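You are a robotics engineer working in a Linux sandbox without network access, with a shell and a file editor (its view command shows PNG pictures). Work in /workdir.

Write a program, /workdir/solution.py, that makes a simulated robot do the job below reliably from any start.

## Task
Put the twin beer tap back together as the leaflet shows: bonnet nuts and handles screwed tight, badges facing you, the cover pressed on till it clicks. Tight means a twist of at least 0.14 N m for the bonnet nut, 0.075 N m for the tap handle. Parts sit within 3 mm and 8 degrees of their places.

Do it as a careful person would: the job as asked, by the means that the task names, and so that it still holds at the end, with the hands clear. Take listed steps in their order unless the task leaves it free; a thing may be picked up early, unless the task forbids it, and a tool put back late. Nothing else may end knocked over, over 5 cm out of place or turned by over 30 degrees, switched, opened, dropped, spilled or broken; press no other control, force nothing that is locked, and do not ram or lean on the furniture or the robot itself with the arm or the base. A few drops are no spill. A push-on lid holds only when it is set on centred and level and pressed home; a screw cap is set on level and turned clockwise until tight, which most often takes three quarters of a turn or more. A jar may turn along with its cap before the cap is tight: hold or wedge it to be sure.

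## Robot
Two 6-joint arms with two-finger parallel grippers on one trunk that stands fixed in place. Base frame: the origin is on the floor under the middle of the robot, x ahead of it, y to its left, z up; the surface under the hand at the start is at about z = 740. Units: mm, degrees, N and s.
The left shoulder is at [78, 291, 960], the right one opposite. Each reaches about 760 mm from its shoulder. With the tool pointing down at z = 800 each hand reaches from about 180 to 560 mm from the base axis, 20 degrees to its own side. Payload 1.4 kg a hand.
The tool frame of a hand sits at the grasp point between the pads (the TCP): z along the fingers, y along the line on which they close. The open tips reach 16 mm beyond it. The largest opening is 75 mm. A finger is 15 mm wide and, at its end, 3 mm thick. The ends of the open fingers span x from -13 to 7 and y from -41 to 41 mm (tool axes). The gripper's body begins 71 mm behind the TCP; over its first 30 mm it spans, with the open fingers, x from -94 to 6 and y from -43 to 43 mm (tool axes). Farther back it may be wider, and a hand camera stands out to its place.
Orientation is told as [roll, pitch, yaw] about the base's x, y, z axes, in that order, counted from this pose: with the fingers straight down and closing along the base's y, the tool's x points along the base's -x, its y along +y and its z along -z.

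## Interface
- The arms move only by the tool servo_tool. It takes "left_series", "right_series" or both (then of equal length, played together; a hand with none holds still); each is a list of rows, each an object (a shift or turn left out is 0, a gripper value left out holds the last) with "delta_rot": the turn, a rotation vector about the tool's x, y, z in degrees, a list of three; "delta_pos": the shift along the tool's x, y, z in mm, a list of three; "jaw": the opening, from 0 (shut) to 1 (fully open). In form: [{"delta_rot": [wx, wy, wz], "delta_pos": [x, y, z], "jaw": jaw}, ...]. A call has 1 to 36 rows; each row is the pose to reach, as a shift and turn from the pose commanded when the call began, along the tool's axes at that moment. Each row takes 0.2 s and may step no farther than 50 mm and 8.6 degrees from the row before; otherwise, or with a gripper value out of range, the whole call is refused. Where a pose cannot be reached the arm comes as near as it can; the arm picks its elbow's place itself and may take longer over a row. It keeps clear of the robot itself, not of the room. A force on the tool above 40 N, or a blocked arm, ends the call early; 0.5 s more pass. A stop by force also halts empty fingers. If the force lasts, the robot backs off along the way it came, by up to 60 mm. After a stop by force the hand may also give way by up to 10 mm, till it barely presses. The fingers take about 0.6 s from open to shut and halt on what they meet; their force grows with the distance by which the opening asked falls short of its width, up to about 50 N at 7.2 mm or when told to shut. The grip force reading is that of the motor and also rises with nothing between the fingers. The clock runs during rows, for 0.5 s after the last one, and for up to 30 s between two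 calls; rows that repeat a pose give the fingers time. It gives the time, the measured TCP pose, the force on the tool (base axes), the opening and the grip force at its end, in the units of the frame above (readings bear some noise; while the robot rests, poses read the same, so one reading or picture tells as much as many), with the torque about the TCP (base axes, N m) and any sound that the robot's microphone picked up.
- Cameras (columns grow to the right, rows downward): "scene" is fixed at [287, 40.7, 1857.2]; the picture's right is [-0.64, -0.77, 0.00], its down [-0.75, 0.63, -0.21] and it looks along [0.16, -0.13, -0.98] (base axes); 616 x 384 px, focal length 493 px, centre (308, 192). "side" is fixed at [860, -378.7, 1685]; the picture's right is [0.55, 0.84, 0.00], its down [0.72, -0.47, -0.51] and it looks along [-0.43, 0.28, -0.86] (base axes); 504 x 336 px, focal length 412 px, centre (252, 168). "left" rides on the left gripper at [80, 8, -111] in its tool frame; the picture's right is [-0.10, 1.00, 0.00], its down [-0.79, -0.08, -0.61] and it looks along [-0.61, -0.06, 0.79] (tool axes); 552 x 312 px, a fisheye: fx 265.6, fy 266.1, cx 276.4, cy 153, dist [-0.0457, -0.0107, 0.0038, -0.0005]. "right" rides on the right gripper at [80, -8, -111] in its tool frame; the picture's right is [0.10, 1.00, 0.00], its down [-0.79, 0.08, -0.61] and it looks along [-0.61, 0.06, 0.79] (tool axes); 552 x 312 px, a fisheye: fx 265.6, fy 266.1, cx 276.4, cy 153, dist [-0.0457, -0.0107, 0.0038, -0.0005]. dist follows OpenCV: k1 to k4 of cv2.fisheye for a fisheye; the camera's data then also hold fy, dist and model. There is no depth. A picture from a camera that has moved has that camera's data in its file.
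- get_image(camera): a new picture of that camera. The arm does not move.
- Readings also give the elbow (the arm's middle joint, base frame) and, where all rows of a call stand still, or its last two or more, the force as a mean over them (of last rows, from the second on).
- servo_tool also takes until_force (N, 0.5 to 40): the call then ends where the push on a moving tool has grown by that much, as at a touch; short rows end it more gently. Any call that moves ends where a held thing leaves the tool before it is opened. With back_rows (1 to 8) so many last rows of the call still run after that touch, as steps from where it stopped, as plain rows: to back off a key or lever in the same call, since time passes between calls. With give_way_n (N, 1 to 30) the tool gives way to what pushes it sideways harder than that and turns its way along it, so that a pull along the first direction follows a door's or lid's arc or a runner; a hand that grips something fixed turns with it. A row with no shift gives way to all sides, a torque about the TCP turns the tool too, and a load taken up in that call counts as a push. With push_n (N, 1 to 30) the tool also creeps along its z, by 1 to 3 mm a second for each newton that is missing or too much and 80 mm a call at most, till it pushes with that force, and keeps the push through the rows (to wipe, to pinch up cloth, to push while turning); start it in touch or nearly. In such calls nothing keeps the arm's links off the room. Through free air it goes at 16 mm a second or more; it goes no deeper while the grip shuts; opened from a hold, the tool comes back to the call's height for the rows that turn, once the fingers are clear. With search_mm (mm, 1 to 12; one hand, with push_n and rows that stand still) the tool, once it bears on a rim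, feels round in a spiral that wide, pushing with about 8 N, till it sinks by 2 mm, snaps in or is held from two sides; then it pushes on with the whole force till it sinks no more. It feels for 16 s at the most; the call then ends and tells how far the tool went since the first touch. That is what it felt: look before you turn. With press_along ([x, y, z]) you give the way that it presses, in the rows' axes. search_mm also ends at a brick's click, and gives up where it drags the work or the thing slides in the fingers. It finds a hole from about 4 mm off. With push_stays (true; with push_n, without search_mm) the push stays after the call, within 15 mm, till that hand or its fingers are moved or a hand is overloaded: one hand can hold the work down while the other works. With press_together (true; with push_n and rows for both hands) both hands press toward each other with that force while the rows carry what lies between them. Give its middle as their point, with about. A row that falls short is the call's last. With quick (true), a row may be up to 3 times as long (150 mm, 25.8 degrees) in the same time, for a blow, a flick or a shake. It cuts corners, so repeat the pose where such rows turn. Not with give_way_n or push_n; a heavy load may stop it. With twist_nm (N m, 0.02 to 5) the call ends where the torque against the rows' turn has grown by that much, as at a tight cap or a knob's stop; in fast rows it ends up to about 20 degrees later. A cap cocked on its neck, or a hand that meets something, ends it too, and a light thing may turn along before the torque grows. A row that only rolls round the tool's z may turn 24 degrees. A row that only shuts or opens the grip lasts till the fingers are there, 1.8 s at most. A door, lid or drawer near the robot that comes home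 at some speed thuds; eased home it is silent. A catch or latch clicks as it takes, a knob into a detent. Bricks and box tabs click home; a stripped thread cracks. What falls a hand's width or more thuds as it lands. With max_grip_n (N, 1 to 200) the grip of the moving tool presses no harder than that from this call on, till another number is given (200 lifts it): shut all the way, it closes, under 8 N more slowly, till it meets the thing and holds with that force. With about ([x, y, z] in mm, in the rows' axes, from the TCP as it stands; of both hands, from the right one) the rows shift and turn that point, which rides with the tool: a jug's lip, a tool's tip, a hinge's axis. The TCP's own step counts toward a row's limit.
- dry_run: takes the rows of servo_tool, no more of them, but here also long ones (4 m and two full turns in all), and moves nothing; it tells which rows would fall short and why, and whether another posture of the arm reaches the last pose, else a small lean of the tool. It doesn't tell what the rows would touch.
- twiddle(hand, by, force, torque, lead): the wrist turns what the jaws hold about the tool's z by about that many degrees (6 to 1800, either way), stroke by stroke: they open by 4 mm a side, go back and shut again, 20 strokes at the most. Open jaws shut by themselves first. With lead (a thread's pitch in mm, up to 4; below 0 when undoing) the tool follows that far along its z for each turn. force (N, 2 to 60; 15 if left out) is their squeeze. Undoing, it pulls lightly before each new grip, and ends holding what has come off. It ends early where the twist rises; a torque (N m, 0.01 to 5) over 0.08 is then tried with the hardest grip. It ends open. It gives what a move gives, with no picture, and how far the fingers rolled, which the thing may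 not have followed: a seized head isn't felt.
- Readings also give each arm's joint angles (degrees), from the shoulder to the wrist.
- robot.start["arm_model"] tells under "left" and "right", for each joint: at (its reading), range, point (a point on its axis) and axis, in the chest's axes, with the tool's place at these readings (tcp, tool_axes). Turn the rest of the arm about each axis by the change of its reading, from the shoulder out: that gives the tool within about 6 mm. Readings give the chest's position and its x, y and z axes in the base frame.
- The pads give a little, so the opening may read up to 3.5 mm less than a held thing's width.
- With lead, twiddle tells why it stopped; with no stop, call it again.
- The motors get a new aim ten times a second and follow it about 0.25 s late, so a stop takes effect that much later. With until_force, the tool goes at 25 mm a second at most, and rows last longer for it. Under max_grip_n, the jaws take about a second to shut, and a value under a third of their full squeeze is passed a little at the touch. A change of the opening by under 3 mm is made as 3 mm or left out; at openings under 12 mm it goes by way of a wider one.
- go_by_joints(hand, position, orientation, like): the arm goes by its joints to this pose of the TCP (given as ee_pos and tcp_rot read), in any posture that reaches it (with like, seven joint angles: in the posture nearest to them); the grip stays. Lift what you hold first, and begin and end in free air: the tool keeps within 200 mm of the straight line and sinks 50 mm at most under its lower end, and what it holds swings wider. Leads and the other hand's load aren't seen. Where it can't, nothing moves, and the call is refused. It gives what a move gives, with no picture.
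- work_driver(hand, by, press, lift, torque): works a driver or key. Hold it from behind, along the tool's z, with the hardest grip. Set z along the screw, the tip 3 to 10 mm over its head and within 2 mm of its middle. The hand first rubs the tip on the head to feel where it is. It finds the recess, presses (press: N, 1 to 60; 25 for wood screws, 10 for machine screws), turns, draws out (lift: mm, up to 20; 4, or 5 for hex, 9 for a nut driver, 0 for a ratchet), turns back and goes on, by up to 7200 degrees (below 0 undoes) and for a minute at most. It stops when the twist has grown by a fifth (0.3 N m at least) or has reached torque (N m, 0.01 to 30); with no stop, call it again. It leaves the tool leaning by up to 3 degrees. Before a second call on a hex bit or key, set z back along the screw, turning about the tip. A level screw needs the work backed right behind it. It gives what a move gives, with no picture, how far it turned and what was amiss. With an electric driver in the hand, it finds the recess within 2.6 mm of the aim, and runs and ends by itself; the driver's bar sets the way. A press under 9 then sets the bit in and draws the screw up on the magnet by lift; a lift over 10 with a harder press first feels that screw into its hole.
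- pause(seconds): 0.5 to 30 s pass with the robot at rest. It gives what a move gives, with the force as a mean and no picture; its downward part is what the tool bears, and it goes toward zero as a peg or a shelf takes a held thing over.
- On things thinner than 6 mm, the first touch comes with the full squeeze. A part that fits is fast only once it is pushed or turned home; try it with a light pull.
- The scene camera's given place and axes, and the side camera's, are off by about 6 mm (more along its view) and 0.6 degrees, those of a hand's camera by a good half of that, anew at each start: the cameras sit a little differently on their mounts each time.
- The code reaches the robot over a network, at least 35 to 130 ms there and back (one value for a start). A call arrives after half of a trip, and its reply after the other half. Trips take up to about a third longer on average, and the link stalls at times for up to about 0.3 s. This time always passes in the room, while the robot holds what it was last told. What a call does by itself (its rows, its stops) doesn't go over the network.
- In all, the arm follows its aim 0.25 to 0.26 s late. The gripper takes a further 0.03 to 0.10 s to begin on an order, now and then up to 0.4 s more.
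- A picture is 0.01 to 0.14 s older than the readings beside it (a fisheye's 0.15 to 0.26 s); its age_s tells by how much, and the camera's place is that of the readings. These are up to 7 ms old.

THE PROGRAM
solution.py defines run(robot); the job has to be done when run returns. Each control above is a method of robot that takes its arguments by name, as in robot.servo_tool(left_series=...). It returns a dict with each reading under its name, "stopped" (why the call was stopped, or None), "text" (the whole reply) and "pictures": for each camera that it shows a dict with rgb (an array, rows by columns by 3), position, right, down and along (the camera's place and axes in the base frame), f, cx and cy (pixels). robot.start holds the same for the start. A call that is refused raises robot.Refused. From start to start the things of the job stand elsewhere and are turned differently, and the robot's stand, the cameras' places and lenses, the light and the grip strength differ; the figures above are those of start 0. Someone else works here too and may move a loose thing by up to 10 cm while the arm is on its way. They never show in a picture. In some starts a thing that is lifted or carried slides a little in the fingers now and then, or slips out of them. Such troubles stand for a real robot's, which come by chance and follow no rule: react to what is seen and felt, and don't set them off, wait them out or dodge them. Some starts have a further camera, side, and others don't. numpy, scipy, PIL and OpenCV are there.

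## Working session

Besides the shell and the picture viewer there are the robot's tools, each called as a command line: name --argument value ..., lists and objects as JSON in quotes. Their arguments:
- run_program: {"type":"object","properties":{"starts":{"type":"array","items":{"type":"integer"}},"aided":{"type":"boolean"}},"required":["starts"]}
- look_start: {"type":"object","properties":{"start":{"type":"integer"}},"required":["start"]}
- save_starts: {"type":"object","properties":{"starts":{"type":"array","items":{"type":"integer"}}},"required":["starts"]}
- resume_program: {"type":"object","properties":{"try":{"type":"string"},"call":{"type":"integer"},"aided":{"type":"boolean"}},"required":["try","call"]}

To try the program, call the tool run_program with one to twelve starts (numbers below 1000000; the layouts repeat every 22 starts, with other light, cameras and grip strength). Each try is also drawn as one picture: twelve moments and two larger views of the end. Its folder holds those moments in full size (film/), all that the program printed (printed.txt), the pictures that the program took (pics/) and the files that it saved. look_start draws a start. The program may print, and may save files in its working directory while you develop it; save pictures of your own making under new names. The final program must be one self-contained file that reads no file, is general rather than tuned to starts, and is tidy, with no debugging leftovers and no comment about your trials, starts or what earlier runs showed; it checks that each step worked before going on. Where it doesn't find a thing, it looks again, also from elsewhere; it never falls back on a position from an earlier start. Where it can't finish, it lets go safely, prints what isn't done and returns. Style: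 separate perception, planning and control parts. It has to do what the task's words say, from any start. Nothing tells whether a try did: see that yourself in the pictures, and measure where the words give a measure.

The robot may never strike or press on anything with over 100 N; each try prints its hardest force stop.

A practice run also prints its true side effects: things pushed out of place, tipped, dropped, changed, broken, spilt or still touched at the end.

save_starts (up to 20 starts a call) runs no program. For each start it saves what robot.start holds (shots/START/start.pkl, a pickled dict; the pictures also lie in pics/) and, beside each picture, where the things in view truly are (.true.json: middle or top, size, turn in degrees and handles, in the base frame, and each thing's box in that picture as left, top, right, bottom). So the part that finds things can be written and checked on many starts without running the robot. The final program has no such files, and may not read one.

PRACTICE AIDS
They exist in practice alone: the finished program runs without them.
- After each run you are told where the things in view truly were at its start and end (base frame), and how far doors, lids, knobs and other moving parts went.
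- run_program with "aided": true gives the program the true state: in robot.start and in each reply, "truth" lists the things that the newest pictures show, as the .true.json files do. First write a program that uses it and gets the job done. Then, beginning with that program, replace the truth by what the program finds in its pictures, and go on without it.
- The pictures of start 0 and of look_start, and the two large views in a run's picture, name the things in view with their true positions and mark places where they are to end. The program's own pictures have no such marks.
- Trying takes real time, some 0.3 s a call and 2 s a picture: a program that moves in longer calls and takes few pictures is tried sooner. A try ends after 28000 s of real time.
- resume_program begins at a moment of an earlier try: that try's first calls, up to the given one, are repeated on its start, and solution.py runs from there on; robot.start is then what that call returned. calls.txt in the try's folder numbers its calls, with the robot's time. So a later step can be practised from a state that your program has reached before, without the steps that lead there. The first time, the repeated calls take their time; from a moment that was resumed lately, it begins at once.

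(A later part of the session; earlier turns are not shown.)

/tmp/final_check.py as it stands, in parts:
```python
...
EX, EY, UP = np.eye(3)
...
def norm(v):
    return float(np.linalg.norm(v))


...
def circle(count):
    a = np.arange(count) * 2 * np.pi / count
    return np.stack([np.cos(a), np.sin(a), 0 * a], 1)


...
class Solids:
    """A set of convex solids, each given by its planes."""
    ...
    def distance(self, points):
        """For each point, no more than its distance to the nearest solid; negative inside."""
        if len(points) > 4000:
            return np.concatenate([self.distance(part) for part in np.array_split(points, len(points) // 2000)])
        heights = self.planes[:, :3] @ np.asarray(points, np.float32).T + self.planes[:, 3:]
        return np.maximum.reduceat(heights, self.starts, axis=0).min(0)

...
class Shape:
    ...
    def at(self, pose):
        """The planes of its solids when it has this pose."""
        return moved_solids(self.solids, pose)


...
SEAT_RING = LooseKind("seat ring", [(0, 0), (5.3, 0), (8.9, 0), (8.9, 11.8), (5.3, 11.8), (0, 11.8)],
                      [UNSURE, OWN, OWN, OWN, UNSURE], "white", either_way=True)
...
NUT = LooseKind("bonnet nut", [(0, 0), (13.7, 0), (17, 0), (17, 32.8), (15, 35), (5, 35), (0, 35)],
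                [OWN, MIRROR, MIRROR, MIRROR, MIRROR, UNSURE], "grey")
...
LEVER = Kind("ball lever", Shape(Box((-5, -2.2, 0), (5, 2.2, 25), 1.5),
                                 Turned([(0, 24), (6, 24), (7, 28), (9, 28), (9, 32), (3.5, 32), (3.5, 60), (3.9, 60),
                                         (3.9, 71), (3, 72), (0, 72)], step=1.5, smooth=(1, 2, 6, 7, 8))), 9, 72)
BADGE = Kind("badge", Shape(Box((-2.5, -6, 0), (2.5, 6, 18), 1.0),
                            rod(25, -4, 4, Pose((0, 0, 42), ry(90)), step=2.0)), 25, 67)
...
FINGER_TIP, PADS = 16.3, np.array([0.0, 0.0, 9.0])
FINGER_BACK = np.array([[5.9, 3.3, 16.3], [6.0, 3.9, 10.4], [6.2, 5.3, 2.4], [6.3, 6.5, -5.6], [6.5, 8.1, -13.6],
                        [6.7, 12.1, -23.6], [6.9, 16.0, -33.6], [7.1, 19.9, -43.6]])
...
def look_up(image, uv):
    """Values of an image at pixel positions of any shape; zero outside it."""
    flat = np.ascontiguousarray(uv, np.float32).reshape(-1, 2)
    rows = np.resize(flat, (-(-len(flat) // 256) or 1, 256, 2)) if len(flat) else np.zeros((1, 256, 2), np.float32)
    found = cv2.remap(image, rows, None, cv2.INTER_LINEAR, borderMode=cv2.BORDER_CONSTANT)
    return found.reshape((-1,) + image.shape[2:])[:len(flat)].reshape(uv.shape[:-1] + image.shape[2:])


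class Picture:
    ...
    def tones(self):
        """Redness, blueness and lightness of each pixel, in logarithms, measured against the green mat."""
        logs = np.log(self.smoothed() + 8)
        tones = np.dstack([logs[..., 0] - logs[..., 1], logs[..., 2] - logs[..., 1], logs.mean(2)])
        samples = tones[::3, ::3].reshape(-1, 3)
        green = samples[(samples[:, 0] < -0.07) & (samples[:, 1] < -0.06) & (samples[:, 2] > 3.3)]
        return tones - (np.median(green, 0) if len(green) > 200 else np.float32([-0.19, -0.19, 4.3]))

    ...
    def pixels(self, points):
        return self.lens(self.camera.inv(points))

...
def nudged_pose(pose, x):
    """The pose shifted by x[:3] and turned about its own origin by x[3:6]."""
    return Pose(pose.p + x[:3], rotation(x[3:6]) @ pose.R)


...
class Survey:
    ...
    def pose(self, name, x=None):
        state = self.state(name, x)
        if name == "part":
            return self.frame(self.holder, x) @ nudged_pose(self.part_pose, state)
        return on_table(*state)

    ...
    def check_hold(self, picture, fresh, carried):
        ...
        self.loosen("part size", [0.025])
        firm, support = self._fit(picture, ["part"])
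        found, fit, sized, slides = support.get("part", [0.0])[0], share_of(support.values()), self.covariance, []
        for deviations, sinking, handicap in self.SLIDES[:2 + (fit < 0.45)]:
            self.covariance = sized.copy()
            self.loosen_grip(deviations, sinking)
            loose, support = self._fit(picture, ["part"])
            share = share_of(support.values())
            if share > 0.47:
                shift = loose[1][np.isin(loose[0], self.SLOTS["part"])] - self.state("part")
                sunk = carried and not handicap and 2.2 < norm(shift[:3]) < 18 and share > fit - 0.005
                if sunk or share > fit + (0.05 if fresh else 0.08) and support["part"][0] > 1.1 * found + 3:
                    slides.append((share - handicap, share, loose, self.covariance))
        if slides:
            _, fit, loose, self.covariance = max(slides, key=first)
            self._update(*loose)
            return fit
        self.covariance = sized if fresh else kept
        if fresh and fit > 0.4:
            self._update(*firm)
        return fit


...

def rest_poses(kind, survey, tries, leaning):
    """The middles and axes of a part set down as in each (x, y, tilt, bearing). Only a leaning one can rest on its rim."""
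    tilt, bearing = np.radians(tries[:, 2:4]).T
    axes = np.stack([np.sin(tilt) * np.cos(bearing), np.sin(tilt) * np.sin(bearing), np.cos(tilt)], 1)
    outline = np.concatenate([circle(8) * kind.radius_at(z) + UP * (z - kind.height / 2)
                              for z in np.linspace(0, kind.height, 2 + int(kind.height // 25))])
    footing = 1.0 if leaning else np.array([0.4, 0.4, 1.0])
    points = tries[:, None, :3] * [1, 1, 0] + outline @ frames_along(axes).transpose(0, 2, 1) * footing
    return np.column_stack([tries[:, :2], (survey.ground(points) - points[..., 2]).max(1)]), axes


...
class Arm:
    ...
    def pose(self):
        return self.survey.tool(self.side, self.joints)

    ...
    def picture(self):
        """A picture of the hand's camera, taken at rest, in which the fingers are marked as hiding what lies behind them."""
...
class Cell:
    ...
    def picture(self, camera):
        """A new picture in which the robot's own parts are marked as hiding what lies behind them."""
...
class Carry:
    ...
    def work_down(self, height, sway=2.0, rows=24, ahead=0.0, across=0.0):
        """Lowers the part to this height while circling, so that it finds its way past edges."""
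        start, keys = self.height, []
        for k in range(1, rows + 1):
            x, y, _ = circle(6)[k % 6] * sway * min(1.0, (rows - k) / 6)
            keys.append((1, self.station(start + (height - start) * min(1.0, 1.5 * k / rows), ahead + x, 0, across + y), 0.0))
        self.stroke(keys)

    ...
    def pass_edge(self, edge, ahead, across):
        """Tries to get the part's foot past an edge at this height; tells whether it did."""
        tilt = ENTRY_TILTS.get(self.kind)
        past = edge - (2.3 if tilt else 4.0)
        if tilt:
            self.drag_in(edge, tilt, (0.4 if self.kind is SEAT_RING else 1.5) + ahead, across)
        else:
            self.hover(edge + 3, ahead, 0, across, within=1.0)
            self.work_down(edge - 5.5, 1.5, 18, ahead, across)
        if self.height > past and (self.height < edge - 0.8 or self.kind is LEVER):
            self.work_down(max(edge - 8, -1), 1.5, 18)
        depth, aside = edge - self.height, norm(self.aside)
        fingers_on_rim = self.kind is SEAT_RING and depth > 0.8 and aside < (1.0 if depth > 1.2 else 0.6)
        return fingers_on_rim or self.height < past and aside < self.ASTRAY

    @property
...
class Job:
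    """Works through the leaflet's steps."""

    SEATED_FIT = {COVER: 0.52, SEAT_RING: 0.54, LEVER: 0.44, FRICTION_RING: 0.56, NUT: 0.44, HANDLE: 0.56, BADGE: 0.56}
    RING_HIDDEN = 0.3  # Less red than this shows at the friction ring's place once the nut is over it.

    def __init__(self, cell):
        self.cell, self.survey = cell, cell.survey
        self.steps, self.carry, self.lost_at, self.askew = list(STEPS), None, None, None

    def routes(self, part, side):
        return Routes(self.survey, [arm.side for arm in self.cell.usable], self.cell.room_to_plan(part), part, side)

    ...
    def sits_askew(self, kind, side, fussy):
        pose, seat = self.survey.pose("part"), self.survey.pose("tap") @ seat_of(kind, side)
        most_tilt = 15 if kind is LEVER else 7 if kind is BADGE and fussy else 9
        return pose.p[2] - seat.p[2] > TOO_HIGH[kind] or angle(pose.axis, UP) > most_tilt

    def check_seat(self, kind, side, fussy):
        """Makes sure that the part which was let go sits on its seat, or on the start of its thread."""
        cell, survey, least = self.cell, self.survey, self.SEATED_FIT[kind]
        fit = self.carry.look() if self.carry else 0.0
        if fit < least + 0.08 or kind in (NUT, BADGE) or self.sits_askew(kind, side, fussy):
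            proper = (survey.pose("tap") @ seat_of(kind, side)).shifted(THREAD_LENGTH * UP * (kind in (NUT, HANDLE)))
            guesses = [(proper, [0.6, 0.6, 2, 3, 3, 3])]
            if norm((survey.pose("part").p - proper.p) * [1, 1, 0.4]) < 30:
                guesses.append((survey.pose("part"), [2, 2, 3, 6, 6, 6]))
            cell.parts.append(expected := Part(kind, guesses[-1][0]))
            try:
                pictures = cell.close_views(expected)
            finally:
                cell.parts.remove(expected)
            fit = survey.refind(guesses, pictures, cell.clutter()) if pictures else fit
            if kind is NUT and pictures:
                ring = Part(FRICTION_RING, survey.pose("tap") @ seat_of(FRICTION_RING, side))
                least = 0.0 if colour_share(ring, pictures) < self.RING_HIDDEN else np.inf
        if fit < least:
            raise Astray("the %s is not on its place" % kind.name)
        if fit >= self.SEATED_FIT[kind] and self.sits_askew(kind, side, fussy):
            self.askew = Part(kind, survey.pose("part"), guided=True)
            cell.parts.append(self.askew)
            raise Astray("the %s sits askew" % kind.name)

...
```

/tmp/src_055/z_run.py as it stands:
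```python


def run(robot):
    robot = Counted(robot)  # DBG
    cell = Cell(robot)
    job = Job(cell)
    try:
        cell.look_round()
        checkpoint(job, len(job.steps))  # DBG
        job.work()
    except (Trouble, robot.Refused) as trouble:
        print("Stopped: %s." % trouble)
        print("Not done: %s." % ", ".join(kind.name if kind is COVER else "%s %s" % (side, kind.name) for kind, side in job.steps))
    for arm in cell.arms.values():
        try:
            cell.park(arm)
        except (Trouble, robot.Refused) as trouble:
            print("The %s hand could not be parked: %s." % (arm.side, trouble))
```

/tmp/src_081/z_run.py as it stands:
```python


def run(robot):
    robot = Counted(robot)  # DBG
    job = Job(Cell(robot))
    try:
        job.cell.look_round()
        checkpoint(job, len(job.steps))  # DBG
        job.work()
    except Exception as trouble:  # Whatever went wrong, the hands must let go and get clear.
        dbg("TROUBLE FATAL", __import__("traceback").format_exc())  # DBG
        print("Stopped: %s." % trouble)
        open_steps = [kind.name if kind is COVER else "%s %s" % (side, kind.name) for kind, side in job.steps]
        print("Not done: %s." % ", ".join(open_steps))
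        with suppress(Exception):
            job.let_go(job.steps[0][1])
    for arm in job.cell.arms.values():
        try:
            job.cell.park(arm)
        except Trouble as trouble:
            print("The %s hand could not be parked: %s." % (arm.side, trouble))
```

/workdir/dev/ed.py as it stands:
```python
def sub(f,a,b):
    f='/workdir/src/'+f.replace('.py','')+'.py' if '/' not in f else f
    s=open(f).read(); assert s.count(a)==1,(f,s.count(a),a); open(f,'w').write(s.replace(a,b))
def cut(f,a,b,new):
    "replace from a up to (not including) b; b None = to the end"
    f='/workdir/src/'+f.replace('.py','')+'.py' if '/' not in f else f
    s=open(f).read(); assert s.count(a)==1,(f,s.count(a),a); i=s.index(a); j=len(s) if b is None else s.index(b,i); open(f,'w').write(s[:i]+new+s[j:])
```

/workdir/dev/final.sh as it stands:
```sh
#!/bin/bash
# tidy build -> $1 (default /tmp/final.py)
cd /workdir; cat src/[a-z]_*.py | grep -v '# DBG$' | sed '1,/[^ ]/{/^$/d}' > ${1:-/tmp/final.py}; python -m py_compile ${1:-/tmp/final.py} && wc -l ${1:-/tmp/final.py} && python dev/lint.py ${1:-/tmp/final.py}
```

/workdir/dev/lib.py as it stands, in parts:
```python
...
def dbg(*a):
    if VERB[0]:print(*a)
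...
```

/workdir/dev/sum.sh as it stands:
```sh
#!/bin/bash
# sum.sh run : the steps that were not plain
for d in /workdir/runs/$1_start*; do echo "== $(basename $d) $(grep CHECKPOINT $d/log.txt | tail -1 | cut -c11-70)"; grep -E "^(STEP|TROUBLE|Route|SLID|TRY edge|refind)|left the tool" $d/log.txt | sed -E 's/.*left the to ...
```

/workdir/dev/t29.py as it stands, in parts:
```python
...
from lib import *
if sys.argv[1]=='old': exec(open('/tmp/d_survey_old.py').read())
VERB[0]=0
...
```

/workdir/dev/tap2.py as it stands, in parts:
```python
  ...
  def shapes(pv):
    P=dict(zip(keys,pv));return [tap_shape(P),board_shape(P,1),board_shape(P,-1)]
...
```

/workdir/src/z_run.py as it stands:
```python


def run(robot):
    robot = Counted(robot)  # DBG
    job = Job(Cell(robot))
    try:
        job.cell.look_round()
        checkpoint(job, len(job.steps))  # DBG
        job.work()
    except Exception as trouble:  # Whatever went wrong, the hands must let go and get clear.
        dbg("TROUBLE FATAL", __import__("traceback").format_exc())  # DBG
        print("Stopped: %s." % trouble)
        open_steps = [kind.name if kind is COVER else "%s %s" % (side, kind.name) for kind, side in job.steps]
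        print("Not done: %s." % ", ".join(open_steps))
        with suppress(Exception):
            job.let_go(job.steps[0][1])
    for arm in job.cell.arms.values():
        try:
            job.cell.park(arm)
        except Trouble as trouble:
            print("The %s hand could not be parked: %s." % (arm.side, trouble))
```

```bash
cd /workdir; cat > /tmp/e.py <<'E'
from ed import *
sub('d_survey','''            if share > 0.47:
                shift = loose[1][np.isin(loose[0], self.SLOTS["part"])] - self.state("part")
                sunk = carried and not handicap and 2.2 < norm(shift[:3]) < 18 and share > fit - 0.005
                if sunk or share > fit + (0.05 if fresh else 0.08) and support["part"][0] > 1.1 * found + 3:
                    slides.append((share - handicap, share, loose, self.covariance))
''','''            if share > 0.47:
                state = loose[1][np.isin(loose[0], self.SLOTS["part"])]
                gripped = Solids(self.shapes["part"].at(nudged_pose(self.part_pose, state))).distance(PAD_FACE).min() < 1
                sunk = carried and not handicap and 2.2 < norm((state - self.state("part"))[:3]) < 18 and share > fit - 0.005
                if gripped and (sunk or share > fit + (0.05 if fresh else 0.08) and support["part"][0] > 1.1 * found + 3):
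                    slides.append((share - handicap, share, loose, self.covariance))
''')
sub('b_models','''FINGER_BACK = np''','''PAD_FACE = np.array([(x, 0.0, z) for z, slope in ((16, -4), (9, -9), (2, -15), (-5, -21)) for x in np.linspace(slope, 6, 5)])
FINGER_BACK = np''')
sub('r_carry','''        if self.height > past and (self.height < edge - 0.8 or self.kind is LEVER):
            self.work_down(max(edge - 8, -1), 1.5, 18)
        depth, aside = edge - self.height, norm(self.aside)
        fingers_on_rim = self.kind is SEAT_RING and depth > 0.8 and aside < (1.0 if depth > 1.2 else 0.6)
        return fingers_on_rim or self.height < past and aside < self.ASTRAY
''','''        if self.height > past and (self.height < edge - 0.8 or self.kind is LEVER) and not self.fingers_on_rim(edge):
            self.work_down(max(edge - 8, -1), 1.5, 18)
        return self.fingers_on_rim(edge) or self.height < past and norm(self.aside) < self.ASTRAY

    def fingers_on_rim(self, edge):
        """Whether a seat ring is centred in its neck, though the fingertips keep it from going deeper."""
        depth = edge - self.height
        return self.kind is SEAT_RING and depth > 0.8 and norm(self.aside) < min(0.8 * depth, 1.5)
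''')
sub('e_parts','''def rest_poses(''','''def top_is_light(ring, pictures):
    """Whether the top of a seat ring at this pose is light all round in some picture. An empty steel neck is patchy."""
    top = ring(7.3 * circle(16) + SEAT_RING.height * UP)
    return any(np.percentile(look_up(picture.tones[..., 2], picture.pixels(top)), 15) > 0.15 for picture in pictures)


def rest_poses(''')
sub('t_job','''    RING_HIDDEN = 0.3''','''    NOT_THE_NECK = 0.72  # An empty neck may fit the seat ring's model nearly this well.
    RING_HIDDEN = 0.3''')
sub('t_job','''        if fit < least + 0.08 or kind in (NUT, BADGE) or self.sits_askew(kind, side, fussy):''','''        sure = self.NOT_THE_NECK if kind is SEAT_RING else least + 0.08
        if fit < sure or kind in (NUT, BADGE) or self.sits_askew(kind, side, fussy):''')
sub('t_job','''            if kind is NUT and pictures:
''','''            if kind is SEAT_RING and pictures and not top_is_light(survey.pose("part"), pictures):
                dbg("DARK TOP", fit)  # DBG
                least = sure
            if kind is NUT and pictures:
''')
E
dev/py /tmp/e.py; dev/final.sh /tmp/final_check.py; cd dev; time ./py t29.py new 090_start116 090_start117 090_start118 090_start119 091_start121 2>&1 | tail -30; cd ..
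```

```text
3004 /tmp/final_check.py
unused globals []
unused attributes []
unknown attributes ['Refused', 'as_rotvec', 'equations', 'from_matrix', 'get_image', 'pause', 'servo_tool', 'start']
unused local edges ['_eye']
long lines []
('badge', 0, 0) 10 xy med 0.0 p90 0.0  z med 0.0 p90 0.0 bad 0
('badge', 0, 8) 10 xy med 1.5 p90 4.8  z med 0.3 p90 2.2 bad 4
('badge', 4, 0) 10 xy med 0.3 p90 0.5  z med 0.2 p90 0.3 bad 0
('badge', 10, 0) 10 xy med 0.4 p90 0.7  z med 0.3 p90 0.4 bad 0
('ball l', 0, 0) 10 xy med 0.0 p90 0.2  z med 0.0 p90 0.1 bad 0
('ball l', 0, 8) 10 xy med 4.4 p90 6.9  z med 0.6 p90 2.0 bad 9
('ball l', 4, 0) 10 xy med 0.7 p90 1.5  z med 0.3 p90 0.7 bad 0
('ball l', 10, 0) 10 xy med 0.5 p90 1.2  z med 0.2 p90 1.0 bad 0
('bonnet', 0, 0) 13 xy med 0.0 p90 0.0  z med 0.0 p90 0.0 bad 0
('bonnet', 0, 8) 13 xy med 0.8 p90 2.8  z med 0.3 p90 0.7 bad 4
('bonnet', 4, 0) 13 xy med 0.2 p90 0.5  z med 0.2 p90 1.1 bad 0
('bonnet', 10, 0) 13 xy med 0.3 p90 0.5  z med 0.3 p90 2.8 bad 0
('cover', 0, 0) 5 xy med 0.0 p90 0.0  z med 0.0 p90 0.0 bad 0
('cover', 0, 8) 5 xy med 1.6 p90 1.7  z med 0.1 p90 0.2 bad 0
('cover', 4, 0) 5 xy med 0.2 p90 0.2  z med 0.0 p90 0.1 bad 0
('fricti', 0, 0) 10 xy med 0.0 p90 0.0  z med 0.0 p90 0.0 bad 0
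('fricti', 0, 8) 10 xy med 0.6 p90 1.7  z med 0.2 p90 0.5 bad 1
('fricti', 4, 0) 10 xy med 0.2 p90 1.3  z med 0.1 p90 2.7 bad 1
('handle', 0, 0) 13 xy med 0.0 p90 0.0  z med 0.0 p90 0.0 bad 0
('handle', 0, 8) 13 xy med 1.7 p90 1.9  z med 0.4 p90 0.6 bad 0
('handle', 4, 0) 13 xy med 0.2 p90 0.4  z med 0.5 p90 0.7 bad 0
('handle', 10, 0) 13 xy med 0.2 p90 0.5  z med 0.5 p90 0.8 bad 0
('seat r', 0, 0) 10 xy med 0.0 p90 0.0  z med 0.0 p90 0.0 bad 0
('seat r', 0, 8) 10 xy med 1.9 p90 2.0  z med 0.1 p90 0.3 bad 0
('seat r', 4, 0) 10 xy med 0.2 p90 0.4  z med 0.1 p90 0.3 bad 0
real	1m2.091s
user	1m1.589s
sys	0m0.257s
```

```bash
cd /workdir; cat dev/build.sh; dev/build.sh; grep -c noside solution.py
```

```text
#!/bin/bash
# usage: build.sh experiment.py  -> solution.py
cd /workdir; cat src/[a-y]_*.py dev/dbg.py ${1:-src/z_run.py} > solution.py; python -m py_compile solution.py && wc -l solution.py
3117 solution.py
0
```

run_program --starts '[132,129,135,136,137,138,139,140]'

```text
start 132: the program ran to its end; ended at 1517 s after 814 calls; force stops 0; side effects: none; picture: runs/100_start132/film.png
truly, at the start (base frame, mm): seat ring middle [669.0, 201.0, 746.0], turned -77.0 degrees; ball lever middle [547.0, 189.0, 788.0], turned -85.0 degrees; friction ring middle [512.0, -75.0, 744.0], turned -126.0 degrees; beer badge middle [553.0, 114.0, 783.0], turned -85.0 degrees; seat ring middle [540.0, -192.0, 749.0], turned 3.0 degrees; ball lever middle [542.0, -339.0, 788.0], turned -89.0 degrees; friction ring middle [329.0, -373.0, 744.0], turned -37.0 degrees; water badge middle [540.0, -264.0, 783.0], turned -89.0 degrees; bonnet nut middle [431.0, -10.0, 757.0], turned -172.0 degrees; tap handle middle [456.0, 322.0, 755.0], turned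 47.0 degrees; bonnet nut middle [366.0, -233.0, 757.0], turned 152.0 degrees; tap handle middle [508.0, -372.0, 761.0], turned 179.0 degrees; manifold cover middle [438.0, -75.0, 747.0], turned -50.0 degrees; parts board middle [507.0, 186.0, 759.0], turned -85.0 degrees; parts board middle [502.0, -340.0, 759.0], turned -89.0 degrees
truly, at the end (base frame, mm): ball lever middle [506.0, 10.0, 855.0], turned -91.0 degrees; friction ring middle [506.0, 10.0, 858.0], turned -156.0 degrees; beer badge middle [582.0, 9.0, 861.0], turned -89.0 degrees; ball lever middle [506.0, -131.0, 855.0], turned -92.0 degrees; friction ring middle [506.0, -131.0, 858.0], turned 23.0 degrees; water badge middle [583.0, -130.0, 861.0], turned -91.0 degrees; bonnet nut middle [507.0, 10.0, 849.0], turned -162.0 degrees; tap handle middle [506.0, 10.0, 922.0], turned 157.0 degrees; bonnet nut middle [507.0, -130.0, 849.0], turned 153.0 degrees; tap handle middle [506.0, -131.0, 922.0], turned -177.0 degrees; manifold cover middle [582.0, -60.0, 843.0], turned -60.0 degrees; parts board middle [502.0, -340.0, 759.0], turned -89.0 degrees; parts board middle [507.0, 186.0, 759.0], turned -85.0 degrees

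start 129: the program ran to its end; ended at 1515 s after 834 calls; force stops 0; side effects: none; picture: runs/100_start129/film.png
truly, at the start (base frame, mm): seat ring middle [393.0, 218.0, 749.0], turned 95.0 degrees; ball lever middle [527.0, 144.0, 788.0], turned -90.0 degrees; friction ring middle [597.0, 49.0, 744.0], turned -56.0 degrees; beer badge middle [528.0, 69.0, 783.0], turned -90.0 degrees; seat ring middle [542.0, -483.0, 756.0], turned -48.0 degrees; ball lever middle [560.0, -399.0, 788.0], turned -89.0 degrees; friction ring middle [401.0, -229.0, 744.0], turned 143.0 degrees; water badge middle [558.0, -324.0, 783.0], turned -89.0 degrees; bonnet nut middle [448.0, 116.0, 767.0], turned 32.0 degrees; tap handle middle [340.0, 67.0, 751.0], turned -116.0 degrees; bonnet nut middle [667.0, -289.0, 757.0], turned 84.0 degrees; tap handle middle [475.0, -418.0, 761.0], turned 132.0 degrees; manifold cover middle [312.0, -312.0, 747.0], turned -112.0 degrees; parts board middle [487.0, 144.0, 759.0], turned -90.0 degrees; parts board middle [520.0, -400.0, 759.0], turned -89.0 degrees
truly, at the end (base frame, mm): ball lever middle [507.0, -40.0, 855.0], turned -92.0 degrees; beer badge middle [582.0, -41.0, 861.0], turned -90.0 degrees; ball lever middle [506.0, -181.0, 855.0], turned -91.0 degrees; friction ring middle [507.0, -181.0, 858.0], turned 129.0 degrees; water badge middle [582.0, -181.0, 861.0], turned -90.0 degrees; bonnet nut middle [507.0, -180.0, 849.0], turned -6.0 degrees; tap handle middle [507.0, -40.0, 922.0], turned 161.0 degrees; bonnet nut middle [507.0, -40.0, 849.0], turned 126.0 degrees; tap handle middle [506.0, -181.0, 922.0], turned -179.0 degrees; manifold cover middle [582.0, -110.0, 843.0], turned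 -143.0 degrees; parts board middle [487.0, 144.0, 759.0], turned -90.0 degrees; parts board middle [520.0, -400.0, 759.0], turned -89.0 degrees

start 135: the program ran to its end; ended at 1578 s after 849 calls; force stops 0; side effects: none; picture: runs/100_start135/film.png
truly, at the start (base frame, mm): seat ring middle [608.0, 162.0, 746.0], turned 105.0 degrees; ball lever middle [498.0, 266.0, 788.0], turned -91.0 degrees; friction ring middle [347.0, 169.0, 744.0], turned 82.0 degrees; beer badge middle [496.0, 192.0, 783.0], turned -91.0 degrees; seat ring middle [327.0, 22.0, 746.0], turned 138.0 degrees; ball lever middle [417.0, -335.0, 788.0], turned -115.0 degrees; friction ring middle [586.0, -77.0, 744.0], turned 100.0 degrees; water badge middle [449.0, -267.0, 783.0], turned -115.0 degrees; bonnet nut middle [365.0, 105.0, 757.0], turned 31.0 degrees; tap handle middle [303.0, 207.0, 751.0], turned -25.0 degrees; bonnet nut middle [407.0, -107.0, 757.0], turned -2.0 degrees; tap handle middle [301.0, -265.0, 756.0], turned -140.0 degrees; manifold cover middle [262.0, -85.0, 747.0], turned -165.0 degrees; parts board middle [458.0, 267.0, 759.0], turned -91.0 degrees; parts board middle [381.0, -317.0, 759.0], turned -115.0 degrees
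truly, at the end (base frame, mm): ball lever middle [456.0, 60.0, 855.0], turned -92.0 degrees; friction ring middle [456.0, 60.0, 858.0], turned 83.0 degrees; beer badge middle [533.0, 59.0, 861.0], turned -89.0 degrees; ball lever middle [457.0, -80.0, 855.0], turned -91.0 degrees; friction ring middle [457.0, -80.0, 858.0], turned 68.0 degrees; water badge middle [532.0, -81.0, 861.0], turned -90.0 degrees; bonnet nut middle [457.0, 60.0, 849.0], turned 14.0 degrees; tap handle middle [456.0, 60.0, 922.0], turned -141.0 degrees; bonnet nut middle [457.0, -80.0, 849.0], turned -72.0 degrees; tap handle middle [457.0, -80.0, 922.0], turned 132.0 degrees; manifold cover middle [532.0, -10.0, 843.0], turned -126.0 degrees; parts board middle [381.0, -318.0, 759.0], turned -115.0 degrees; parts board middle [458.0, 267.0, 759.0], turned -91.0 degrees

start 136: the program ran to its end; ended at 1344 s after 718 calls; force stops 0; side effects: none; picture: runs/100_start136/film.png
truly, at the start (base frame, mm): seat ring middle [249.0, 481.0, 756.0], turned -26.0 degrees; ball lever middle [297.0, 541.0, 788.0], turned -77.0 degrees; friction ring middle [189.0, 243.0, 744.0], turned -117.0 degrees; beer badge middle [313.0, 468.0, 783.0], turned -77.0 degrees; seat ring middle [561.0, 73.0, 746.0], turned 150.0 degrees; ball lever middle [691.0, 216.0, 788.0], turned -52.0 degrees; friction ring middle [366.0, 258.0, 744.0], turned -81.0 degrees; water badge middle [645.0, 275.0, 783.0], turned -52.0 degrees; bonnet nut middle [222.0, 611.0, 767.0], turned -99.0 degrees; tap handle middle [363.0, 447.0, 751.0], turned -25.0 degrees; bonnet nut middle [581.0, 274.0, 767.0], turned -59.0 degrees; tap handle middle [511.0, 41.0, 751.0], turned -101.0 degrees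; manifold cover middle [392.0, 182.0, 747.0], turned -54.0 degrees; parts board middle [257.0, 532.0, 759.0], turned -77.0 degrees
truly, at the end (base frame, mm): ball lever middle [387.0, 400.0, 855.0], turned -47.0 degrees; beer badge middle [440.0, 454.0, 861.0], turned -44.0 degrees; ball lever middle [485.0, 302.0, 855.0], turned -46.0 degrees; water badge middle [538.0, 353.0, 861.0], turned -45.0 degrees; bonnet nut middle [387.0, 401.0, 849.0], turned -134.0 degrees; tap handle middle [387.0, 400.0, 922.0], turned -47.0 degrees; bonnet nut middle [486.0, 302.0, 849.0], turned -84.0 degrees; tap handle middle [485.0, 302.0, 922.0], turned -166.0 degrees; manifold cover middle [489.0, 404.0, 843.0], turned -19.0 degrees; parts board middle [254.0, 531.0, 759.0], turned -78.0 degrees

start 137: the program ran to its end; ended at 1557 s after 853 calls; force stops 0; side effects: none; picture: runs/100_start137/film.png
truly, at the start (base frame, mm): seat ring middle [346.0, -180.0, 746.0], turned -101.0 degrees; ball lever middle [575.0, 172.0, 788.0], turned -73.0 degrees; friction ring middle [643.0, 62.0, 749.0], turned -100.0 degrees; beer badge middle [597.0, 100.0, 783.0], turned -73.0 degrees; seat ring middle [524.0, -241.0, 746.0], turned -74.0 degrees; ball lever middle [403.0, -386.0, 788.0], turned -64.0 degrees; friction ring middle [636.0, -259.0, 744.0], turned -69.0 degrees; water badge middle [370.0, -318.0, 783.0], turned -64.0 degrees; bonnet nut middle [340.0, -40.0, 757.0], turned -28.0 degrees; tap handle middle [469.0, 293.0, 751.0], turned 108.0 degrees; bonnet nut middle [401.0, -495.0, 767.0], turned -153.0 degrees; tap handle middle [569.0, -233.0, 756.0], turned -78.0 degrees; manifold cover middle [423.0, -132.0, 747.0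], turned 10.0 degrees; parts board middle [367.0, -403.0, 759.0], turned -64.0 degrees
truly, at the end (base frame, mm): ball lever middle [457.0, -41.0, 855.0], turned -91.0 degrees; friction ring middle [458.0, -41.0, 858.0], turned -100.0 degrees; beer badge middle [532.0, -40.0, 861.0], turned -89.0 degrees; ball lever middle [457.0, -181.0, 855.0], turned -91.0 degrees; water badge middle [532.0, -180.0, 861.0], turned -91.0 degrees; bonnet nut middle [457.0, -40.0, 849.0], turned -46.0 degrees; tap handle middle [457.0, -41.0, 922.0], turned 29.0 degrees; bonnet nut middle [457.0, -180.0, 849.0], turned -138.0 degrees; tap handle middle [457.0, -181.0, 922.0], turned -88.0 degrees; manifold cover middle [532.0, -110.0, 843.0], turned 49.0 degrees; parts board middle [368.0, -408.0, 759.0], turned -64.0 degrees; parts board middle [536.0, 160.0, 759.0], turned -73.0 degrees

start 138: the program ran to its end; ended at 1532 s after 859 calls; force stops 1, the hardest at 40 N; side effects: none; picture: runs/100_start138/film.png
truly, at the start (base frame, mm): seat ring middle [456.0, 319.0, 756.0], turned 29.0 degrees; ball lever middle [463.0, 233.0, 788.0], turned -63.0 degrees; friction ring middle [384.0, -11.0, 744.0], turned 25.0 degrees; beer badge middle [497.0, 167.0, 783.0], turned -63.0 degrees; seat ring middle [436.0, -456.0, 746.0], turned 15.0 degrees; ball lever middle [587.0, -325.0, 788.0], turned -90.0 degrees; friction ring middle [473.0, -79.0, 744.0], turned 169.0 degrees; water badge middle [587.0, -250.0, 783.0], turned -90.0 degrees; bonnet nut middle [528.0, -33.0, 757.0], turned 47.0 degrees; tap handle middle [465.0, 132.0, 760.0], turned 98.0 degrees; bonnet nut middle [513.0, -179.0, 756.0], turned -8.0 degrees; tap handle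 middle [675.0, -304.0, 751.0], turned -157.0 degrees; manifold cover middle [364.0, -214.0, 747.0], turned -128.0 degrees; parts board middle [427.0, 215.0, 759.0], turned -63.0 degrees; parts board middle [547.0, -325.0, 759.0], turned -90.0 degrees
truly, at the end (base frame, mm): seat ring middle [557.0, 10.0, 839.0], turned 0.0 degrees; ball lever middle [556.0, 10.0, 855.0], turned -91.0 degrees; friction ring middle [556.0, 9.0, 858.0], turned 22.0 degrees; beer badge middle [632.0, 9.0, 861.0], turned -89.0 degrees; seat ring middle [557.0, -130.0, 839.0], turned 59.0 degrees; ball lever middle [557.0, -131.0, 855.0], turned -91.0 degrees; friction ring middle [557.0, -131.0, 858.0], turned 158.0 degrees; water badge middle [630.0, -130.0, 861.0], turned -91.0 degrees; bonnet nut middle [557.0, 10.0, 849.0], turned 47.0 degrees; tap handle middle [556.0, 10.0, 922.0], turned 127.0 degrees; bonnet nut middle [557.0, -130.0, 849.0], turned -148.0 degrees; tap handle middle [557.0, -131.0, 922.0], turned -167.0 degrees; manifold cover middle [632.0, -60.0, 843.0], turned -118.0 degrees; parts board middle [427.0, 215.0, 759.0], turned -63.0 degrees; parts board middle [547.0, -325.0, 759.0], turned -90.0 degrees

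start 139: the program ran to its end; ended at 1293 s after 738 calls; force stops 0; side effects: none; picture: runs/100_start139/film.png
truly, at the start (base frame, mm): seat ring middle [303.0, 132.0, 746.0], turned 115.0 degrees; ball lever middle [523.0, 123.0, 788.0], turned -96.0 degrees; friction ring middle [716.0, 6.0, 744.0], turned 164.0 degrees; beer badge middle [514.0, 49.0, 783.0], turned -96.0 degrees; seat ring middle [325.0, -523.0, 746.0], turned -125.0 degrees; ball lever middle [537.0, -425.0, 788.0], turned -90.0 degrees; friction ring middle [618.0, -358.0, 744.0], turned 148.0 degrees; water badge middle [537.0, -350.0, 783.0], turned -90.0 degrees; bonnet nut middle [509.0, 185.0, 767.0], turned -128.0 degrees; tap handle middle [629.0, 82.0, 751.0], turned 76.0 degrees; bonnet nut middle [681.0, -534.0, 757.0], turned -133.0 degrees; tap handle middle [371.0, -435.0, 751.0], turned 30.0 degrees; manifold cover middle [454.0, -194.0, 747.0], turned 18.0 degrees; parts board middle [497.0, -425.0, 759.0], turned -90.0 degrees; parts board middle [483.0, 128.0, 759.0], turned -96.0 degrees
truly, at the end (base frame, mm): beer badge middle [515.0, 49.0, 783.0], turned -96.0 degrees; ball lever middle [507.0, -230.0, 855.0], turned -93.0 degrees; friction ring middle [508.0, -230.0, 858.0], turned 138.0 degrees; water badge middle [537.0, -350.0, 783.0], turned -90.0 degrees; bonnet nut middle [507.0, -90.0, 849.0], turned -160.0 degrees; tap handle middle [629.0, 82.0, 751.0], turned 76.0 degrees; bonnet nut middle [681.0, -534.0, 757.0], turned -133.0 degrees; tap handle middle [371.0, -435.0, 751.0], turned 30.0 degrees; manifold cover middle [582.0, -160.0, 843.0], turned 89.0 degrees; parts board middle [497.0, -425.0, 759.0], turned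 -90.0 degrees; parts board middle [483.0, 128.0, 759.0], turned -96.0 degrees
Stopped: no bonnet nut could be found.
Not done: right bonnet nut, left handle, right handle, left badge, right badge.

start 140: the program ran to its end; ended at 1418 s after 757 calls; force stops 0; side effects: none; picture: runs/100_start140/film.png
truly, at the start (base frame, mm): seat ring middle [625.0, 151.0, 746.0], turned -167.0 degrees; ball lever middle [485.0, 177.0, 788.0], turned -87.0 degrees; friction ring middle [413.0, -122.0, 744.0], turned 148.0 degrees; beer badge middle [488.0, 102.0, 783.0], turned -87.0 degrees; seat ring middle [565.0, -363.0, 746.0], turned 26.0 degrees; ball lever middle [464.0, -388.0, 788.0], turned -90.0 degrees; friction ring middle [561.0, -283.0, 744.0], turned -113.0 degrees; water badge middle [464.0, -313.0, 783.0], turned -90.0 degrees; bonnet nut middle [309.0, 24.0, 757.0], turned -73.0 degrees; tap handle middle [301.0, 126.0, 751.0], turned -71.0 degrees; bonnet nut middle [216.0, -329.0, 757.0], turned 118.0 degrees; tap handle middle [276.0, -166.0, 751.0], turned -64.0 degrees; manifold cover middle [262.0, -225.0, 747.0], turned 79.0 degrees; parts board middle [445.0, 175.0, 759.0], turned -87.0 degrees; parts board middle [424.0, -388.0, 759.0], turned -90.0 degrees
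truly, at the end (base frame, mm): seat ring middle [457.0, -40.0, 839.0], turned -180.0 degrees; ball lever middle [456.0, -41.0, 855.0], turned -91.0 degrees; friction ring middle [456.0, -40.0, 858.0], turned 139.0 degrees; beer badge middle [533.0, -41.0, 861.0], turned -90.0 degrees; seat ring middle [457.0, -180.0, 839.0], turned 61.0 degrees; ball lever middle [458.0, -181.0, 855.0], turned -90.0 degrees; friction ring middle [457.0, -180.0, 858.0], turned -85.0 degrees; water badge middle [532.0, -180.0, 861.0], turned -91.0 degrees; bonnet nut middle [457.0, -40.0, 849.0], turned -105.0 degrees; tap handle middle [456.0, -41.0, 922.0], turned 72.0 degrees; bonnet nut middle [457.0, -180.0, 849.0], turned 166.0 degrees; tap handle middle [458.0, -181.0, 922.0], turned -160.0 degrees; manifold cover middle [532.0, -110.0, 843.0], turned 29.0 degrees; parts board middle [424.0, -388.0, 759.0], turned -90.0 degrees; parts board middle [445.0, 175.0, 759.0], turned -87.0 degrees
```

```bash
cd /workdir; dev/sum.sh 100 200 | cut -c1-400 | head -60; grep -n -E "stock|inspect|STEP bonnet|wall|Route bonn" runs/100_start139/log.txt | cut -c1-330 | tail -50
```

```text
== 100_start129  0 call 833 real 1270 cpu 198 rss 455
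bonnet nut right: bonn inf [-433 -205 17] 90 | !no hand can take the bonnet nut from where it lies | bonn fit 1.53 left 51 50 [-98 319 28] 1 | S [1.55 -0.35 0.68 0.28 0.42 -0.05] | refind [0.64 0.61] 
badge right: badg fit 1.21 right 28 28 [-24 -214 44] 0 | refind [0.74 0.73 0.67] | e | e | e | refind [0.76 0.72] | 
== 100_start132  0 call 813 real 1261 cpu 203 rss 456
seat ring left: seat fit 1.15 left 31 30 [86 261 6] 1 | !the seat ring is no longer where it was | seat fit 2.15 left 40 40 [136 259 6] 0 | !the seat ring is no longer where it was | seat rest 4.8 rig
friction ring left: fric drag 2.6 right 50 50 [-70 -15 4] 0 | fric fit 1.39 left 40 40 [-96 -4 4] 0 | e | 
== 100_start135  0 call 848 real 1305 cpu 202 rss 455
cover left: cove fit 1.27 left 30 30 [-269 -74 7] 0 | !the cover is no longer where it was | cove fit 1.08 left 30 30 [-240 -118 7] 0 | e | 
friction ring right: fric drag 3.41 right 51 51 [54 -67 4] 1 | fric fit 1.49 right 30 30 [76 -103 4] 0 | e | 
bonnet nut left: bonn fit 0.9 left 20 20 [-167 115 18] 0 | DROP | !the bonnet nut slipped out of the fingers | bonn fit 0.93 left 20 20 [-169 116 18] 0 | refind [0.72 0.69] | 
== 100_start136  0 call 717 real 1110 cpu 186 rss 367
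friction ring left: fric drag 3.14 left 48 48 [-326 98 4] 1 | fric fit 3.96 left 30 30 [-311 83 4] 0 | e | 
handle left: hand drag 4.71 left 17 17 [-59 119 10] 88 | hand rest 3.22 left 16 14 [-39 152 10] 87 | S [1.1 -0.46 -4.46 -0.38 3.83 -0.52] | hand fit 1.08 left 27 60 [-314 -130 10] 87 | e | e | 
== 100_start137  0 call 852 real 1269 cpu 212 rss 456
seat ring right: seat fit 1.42 right 10 10 [-8 -132 6] 0 | !the fingers missed the seat ring | seat fit 0.76 right 11 10 [2 -170 6] 1 | e | e | 
friction ring left: fric rest 6.84 left 33 30 [110 171 9] 33 | fric fit 1.89 left 29 60 [-163 200 10] 89 | e | 
bonnet nut right: bonn fit 0.62 right 11 10 [-131 -386 28] 1 | !the bonnet nut is no longer where it was | bonn fit 0.72 right 10 10 [-161 -292 28] 0 | refind [0.64 0.61] | 
handle right: hand rest 2.42 right 13 10 [49 -144 10] 87 | DROP | !the handle slipped out of the fingers | hand rest 2.48 right 25 20 [46 -148 10] 87 | hand fit 1.11 right 17 70 [-239 111 10] 87 | e |
== 100_start138  0 call 858 real 1262 cpu 190 rss 452
bonnet nut right: bonn rest 4.4 right 42 41 [-119 -118 17] 89 | bonn fit 1.85 right 22 70 [-278 2 17] 90 | S [-1.87 -1.19 1.01 -0.17 -2.5 -1.07] | S [1.84 0.15 -5.48 -0.67 6.07 -0.9] | refind [0.58 0.
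handle right: hand rest 3.6 right 33 31 [43 -243 10] 87 | S [0.09 -0.04 -0.28 -1 0.16 -1.39] | hand fit 0.58 right 7 80 [-278 -0 10] 87 | S [0.03 -0.57 0.7 -0.11 -0.68 1.02] | e | 
badge right: badg fit 1.91 right 41 41 [-45 -189 44] 0 | refind [0.72 0.68 0.61] | e | e | e | refind [0.78 0.75] | 
== 100_start139  5 call 462 real 721 cpu 127 rss 457
friction ring left: fric drag 4.17 left 57 52 [133 166 4] 0 | fric fit 1.71 right 40 40 [58 173 4] 0 | S [-2.32 -0.04 -2.18 0.11 1.28 -0.16] | e | e | e | e | e | e | e | e | e | e | e | e | e | 
bonnet nut right: !no bonnet nut could be found | TROUBLE FATAL Traceback most recent call last: | 
== 100_start140  0 call 756 real 1174 cpu 172 rss 451
bonnet nut right: bonn rest 2.53 right 21 20 [-317 -219 17] 1 | S [-1.97 0.44 -3.51 -0.66 -5.96 -0.81] | bonn fit 0.71 right 10 10 [-246 88 18] 1 | refind [0.63 0.6] | 
55:wall -1 [660.0]
73:stock [('ball', 524, 119, 788, 1.0), ('badg', 515, 45, 783, 1.0), ('ball', 534, -428, 788, 1.0), ('badg', 535, -353, 783, 1.0), ('hand', 367, -437, 750, 0.9), ('hand', 633, 75, 750, 0.88), ('bonn', 510, 180, 767, 0.92), ('bonn', 678, -538, 757, 0.89), ('seat', 305, 128, 745, 0.92), ('hand', 453, -222, 750, 0.81), ('seat', 319
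81:inspect cover [454.25, -197.01, 746.95] 0.02 0.79
162:inspect seat ring [304.64, 129.53, 745.94] 0.87 0.89
226:inspect seat ring [322.4, -525.35, 745.89] 0.52 0.91
447:inspect friction ring [715.66, 0.23, 744.21] 0.25 0.8
471:stock [('badg', 515, 44, 783, 1.0), ('badg', 535, -353, 783, 1.0), ('hand', 367, -438, 750, 0.83), ('hand', 629, 75, 750, 0.83), ('bonn', 510, 180, 767, 0.92), ('bonn', 678, -538, 757, 0.89), ('fric', 618, -364, 744, 0.87), ('hand', 589, -208, 755, 0.66), ('bonn', 373, -451, 756, 0.59), ('bonn', 541, -781, 757, 0.67), ('seat
477:inspect friction ring [640.7, 8.8, 744.22] 0.14 0.88
830:inspect friction ring [616.74, -362.59, 744.25] 0.35 0.89
908:STEP bonnet nut left
915:inspect bonnet nut [510.27, 181.94, 767.66] 0.43 0.81
916:Route bonn fit 1.18 ('left', 40, 40) [-74.0, 345.0, 28.0] 0
1115:STEP bonnet nut right
1121:inspect bonnet nut [688.69, -543.45, 757.81] 0.46 0.43
1126:inspect bonnet nut [537.54, -790.17, 757.54] 0.19 0.36
1132:inspect bonnet nut [362.95, -452.5, 758.64] 67.22 0.29
1137:inspect bonnet nut [582.21, -800.36, 757.45] 0.16 0.31
1144:inspect bonnet nut [618.12, 74.9, 746.89] 78.17 0.45
1156:stock [('badg', 515, 44, 783, 1.0), ('badg', 535, -353, 783, 1.0), ('hand', 367, -438, 750, 0.83), ('hand', 630, 77, 750, 0.8), ('hand', 589, -208, 755, 0.66), ('seat', 350, -409, 748, 0.57), ('bonn', 560, -352, 774, 0.57)]
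1162:inspect bonnet nut [544.33, -354.13, 767.5] 0.0 0.19
1168:inspect bonnet nut [367.32, -455.41, 757.61] 0.14 0.39
1173:inspect bonnet nut [613.15, -791.64, 757.47] 0.2 0.38
1180:inspect bonnet nut [408.9, 259.77, 757.0] 90.0 0.07
1186:inspect bonnet nut [611.56, 80.05, 756.94] 88.07 0.38
1206:stock [('badg', 515, 44, 783, 1.0), ('badg', 535, -353, 783, 1.0), ('hand', 367, -438, 750, 0.83), ('hand', 630, 77, 750, 0.8), ('hand', 589, -208, 755, 0.66), ('seat', 350, -409, 748, 0.57)]
1210:inspect bonnet nut [648.81, -803.99, 757.47] 0.05 0.31
1214:inspect bonnet nut [694.47, -791.86, 757.4] 0.21 0.36
1221:inspect bonnet nut [402.31, 228.76, 757.5] 0.0 0.07
1260:stock [('badg', 515, 44, 783, 1.0), ('badg', 535, -353, 783, 1.0), ('hand', 367, -438, 750, 0.83), ('hand', 630, 77, 750, 0.8), ('hand', 589, -208, 755, 0.66), ('seat', 350, -409, 748, 0.57), ('bonn', 687, -358, 763, 0.75)]
1266:inspect bonnet nut [664.86, -361.2, 757.51] 1.19 0.45
1271:inspect bonnet nut [361.95, -800.95, 757.37] 0.12 0.39
1277:inspect bonnet nut [678.69, -389.96, 757.13] 90.82 0.33
1288:stock [('badg', 515, 44, 783, 1.0), ('badg', 535, -353, 783, 1.0), ('hand', 367, -438, 750, 0.83), ('hand', 630, 77, 750, 0.8), ('hand', 589, -208, 755, 0.66), ('seat', 350, -409, 748, 0.57), ('bonn', 679, -540, 757, 0.84), ('bonn', 166, -73, 764, 0.69), ('bonn', 544, -774, 763, 0.66)]
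1293:inspect bonnet nut [686.39, -539.93, 757.73] 0.7 0.41
1299:inspect bonnet nut [156.44, -59.32, 757.03] 89.96 0.45
1304:inspect bonnet nut [538.32, -789.28, 757.48] 0.2 0.37
1310:inspect bonnet nut [374.59, -451.8, 757.38] 0.52 0.25
1314:inspect bonnet nut [576.79, -790.55, 757.46] 0.35 0.39
1335:stock [('badg', 515, 44, 783, 1.0), ('badg', 535, -353, 783, 1.0), ('hand', 367, -438, 750, 0.83), ('hand', 630, 77, 750, 0.8), ('hand', 589, -208, 755, 0.66), ('seat', 350, -409, 748, 0.57), ('bonn', 600, 84, 756, 0.56), ('bonn', 609, -782, 757, 0.56)]
1341:inspect bonnet nut [607.93, 89.01, 756.84] 90.66 0.39
1346:inspect bonnet nut [626.01, -796.13, 757.54] 0.22 0.35
1351:inspect bonnet nut [650.44, -802.79, 757.49] 0.05 0.31
1358:inspect bonnet nut [614.1, 81.85, 751.28] 95.9 0.4
1365:inspect bonnet nut [368.08, -455.76, 757.62] 0.54 0.39
1405:stock [('badg', 515, 44, 783, 1.0), ('badg', 535, -353, 783, 1.0), ('hand', 367, -438, 750, 0.83), ('hand', 630, 77, 750, 0.8), ('hand', 589, -208, 755, 0.66), ('seat', 350, -409, 748, 0.57), ('bonn', 689, -365, 763, 0.69)]
1411:inspect bonnet nut [661.95, -362.03, 757.49] 0.95 0.37
1417:inspect bonnet nut [535.9, -355.98, 767.58] 1.9 0.48
1422:inspect bonnet nut [339.18, -794.82, 757.4] 0.11 0.37
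1429:inspect bonnet nut [407.94, 248.33, 757.5] 0.0 0.06
1436:inspect bonnet nut [650.83, -412.5, 764.05] 31.05 0.24
```

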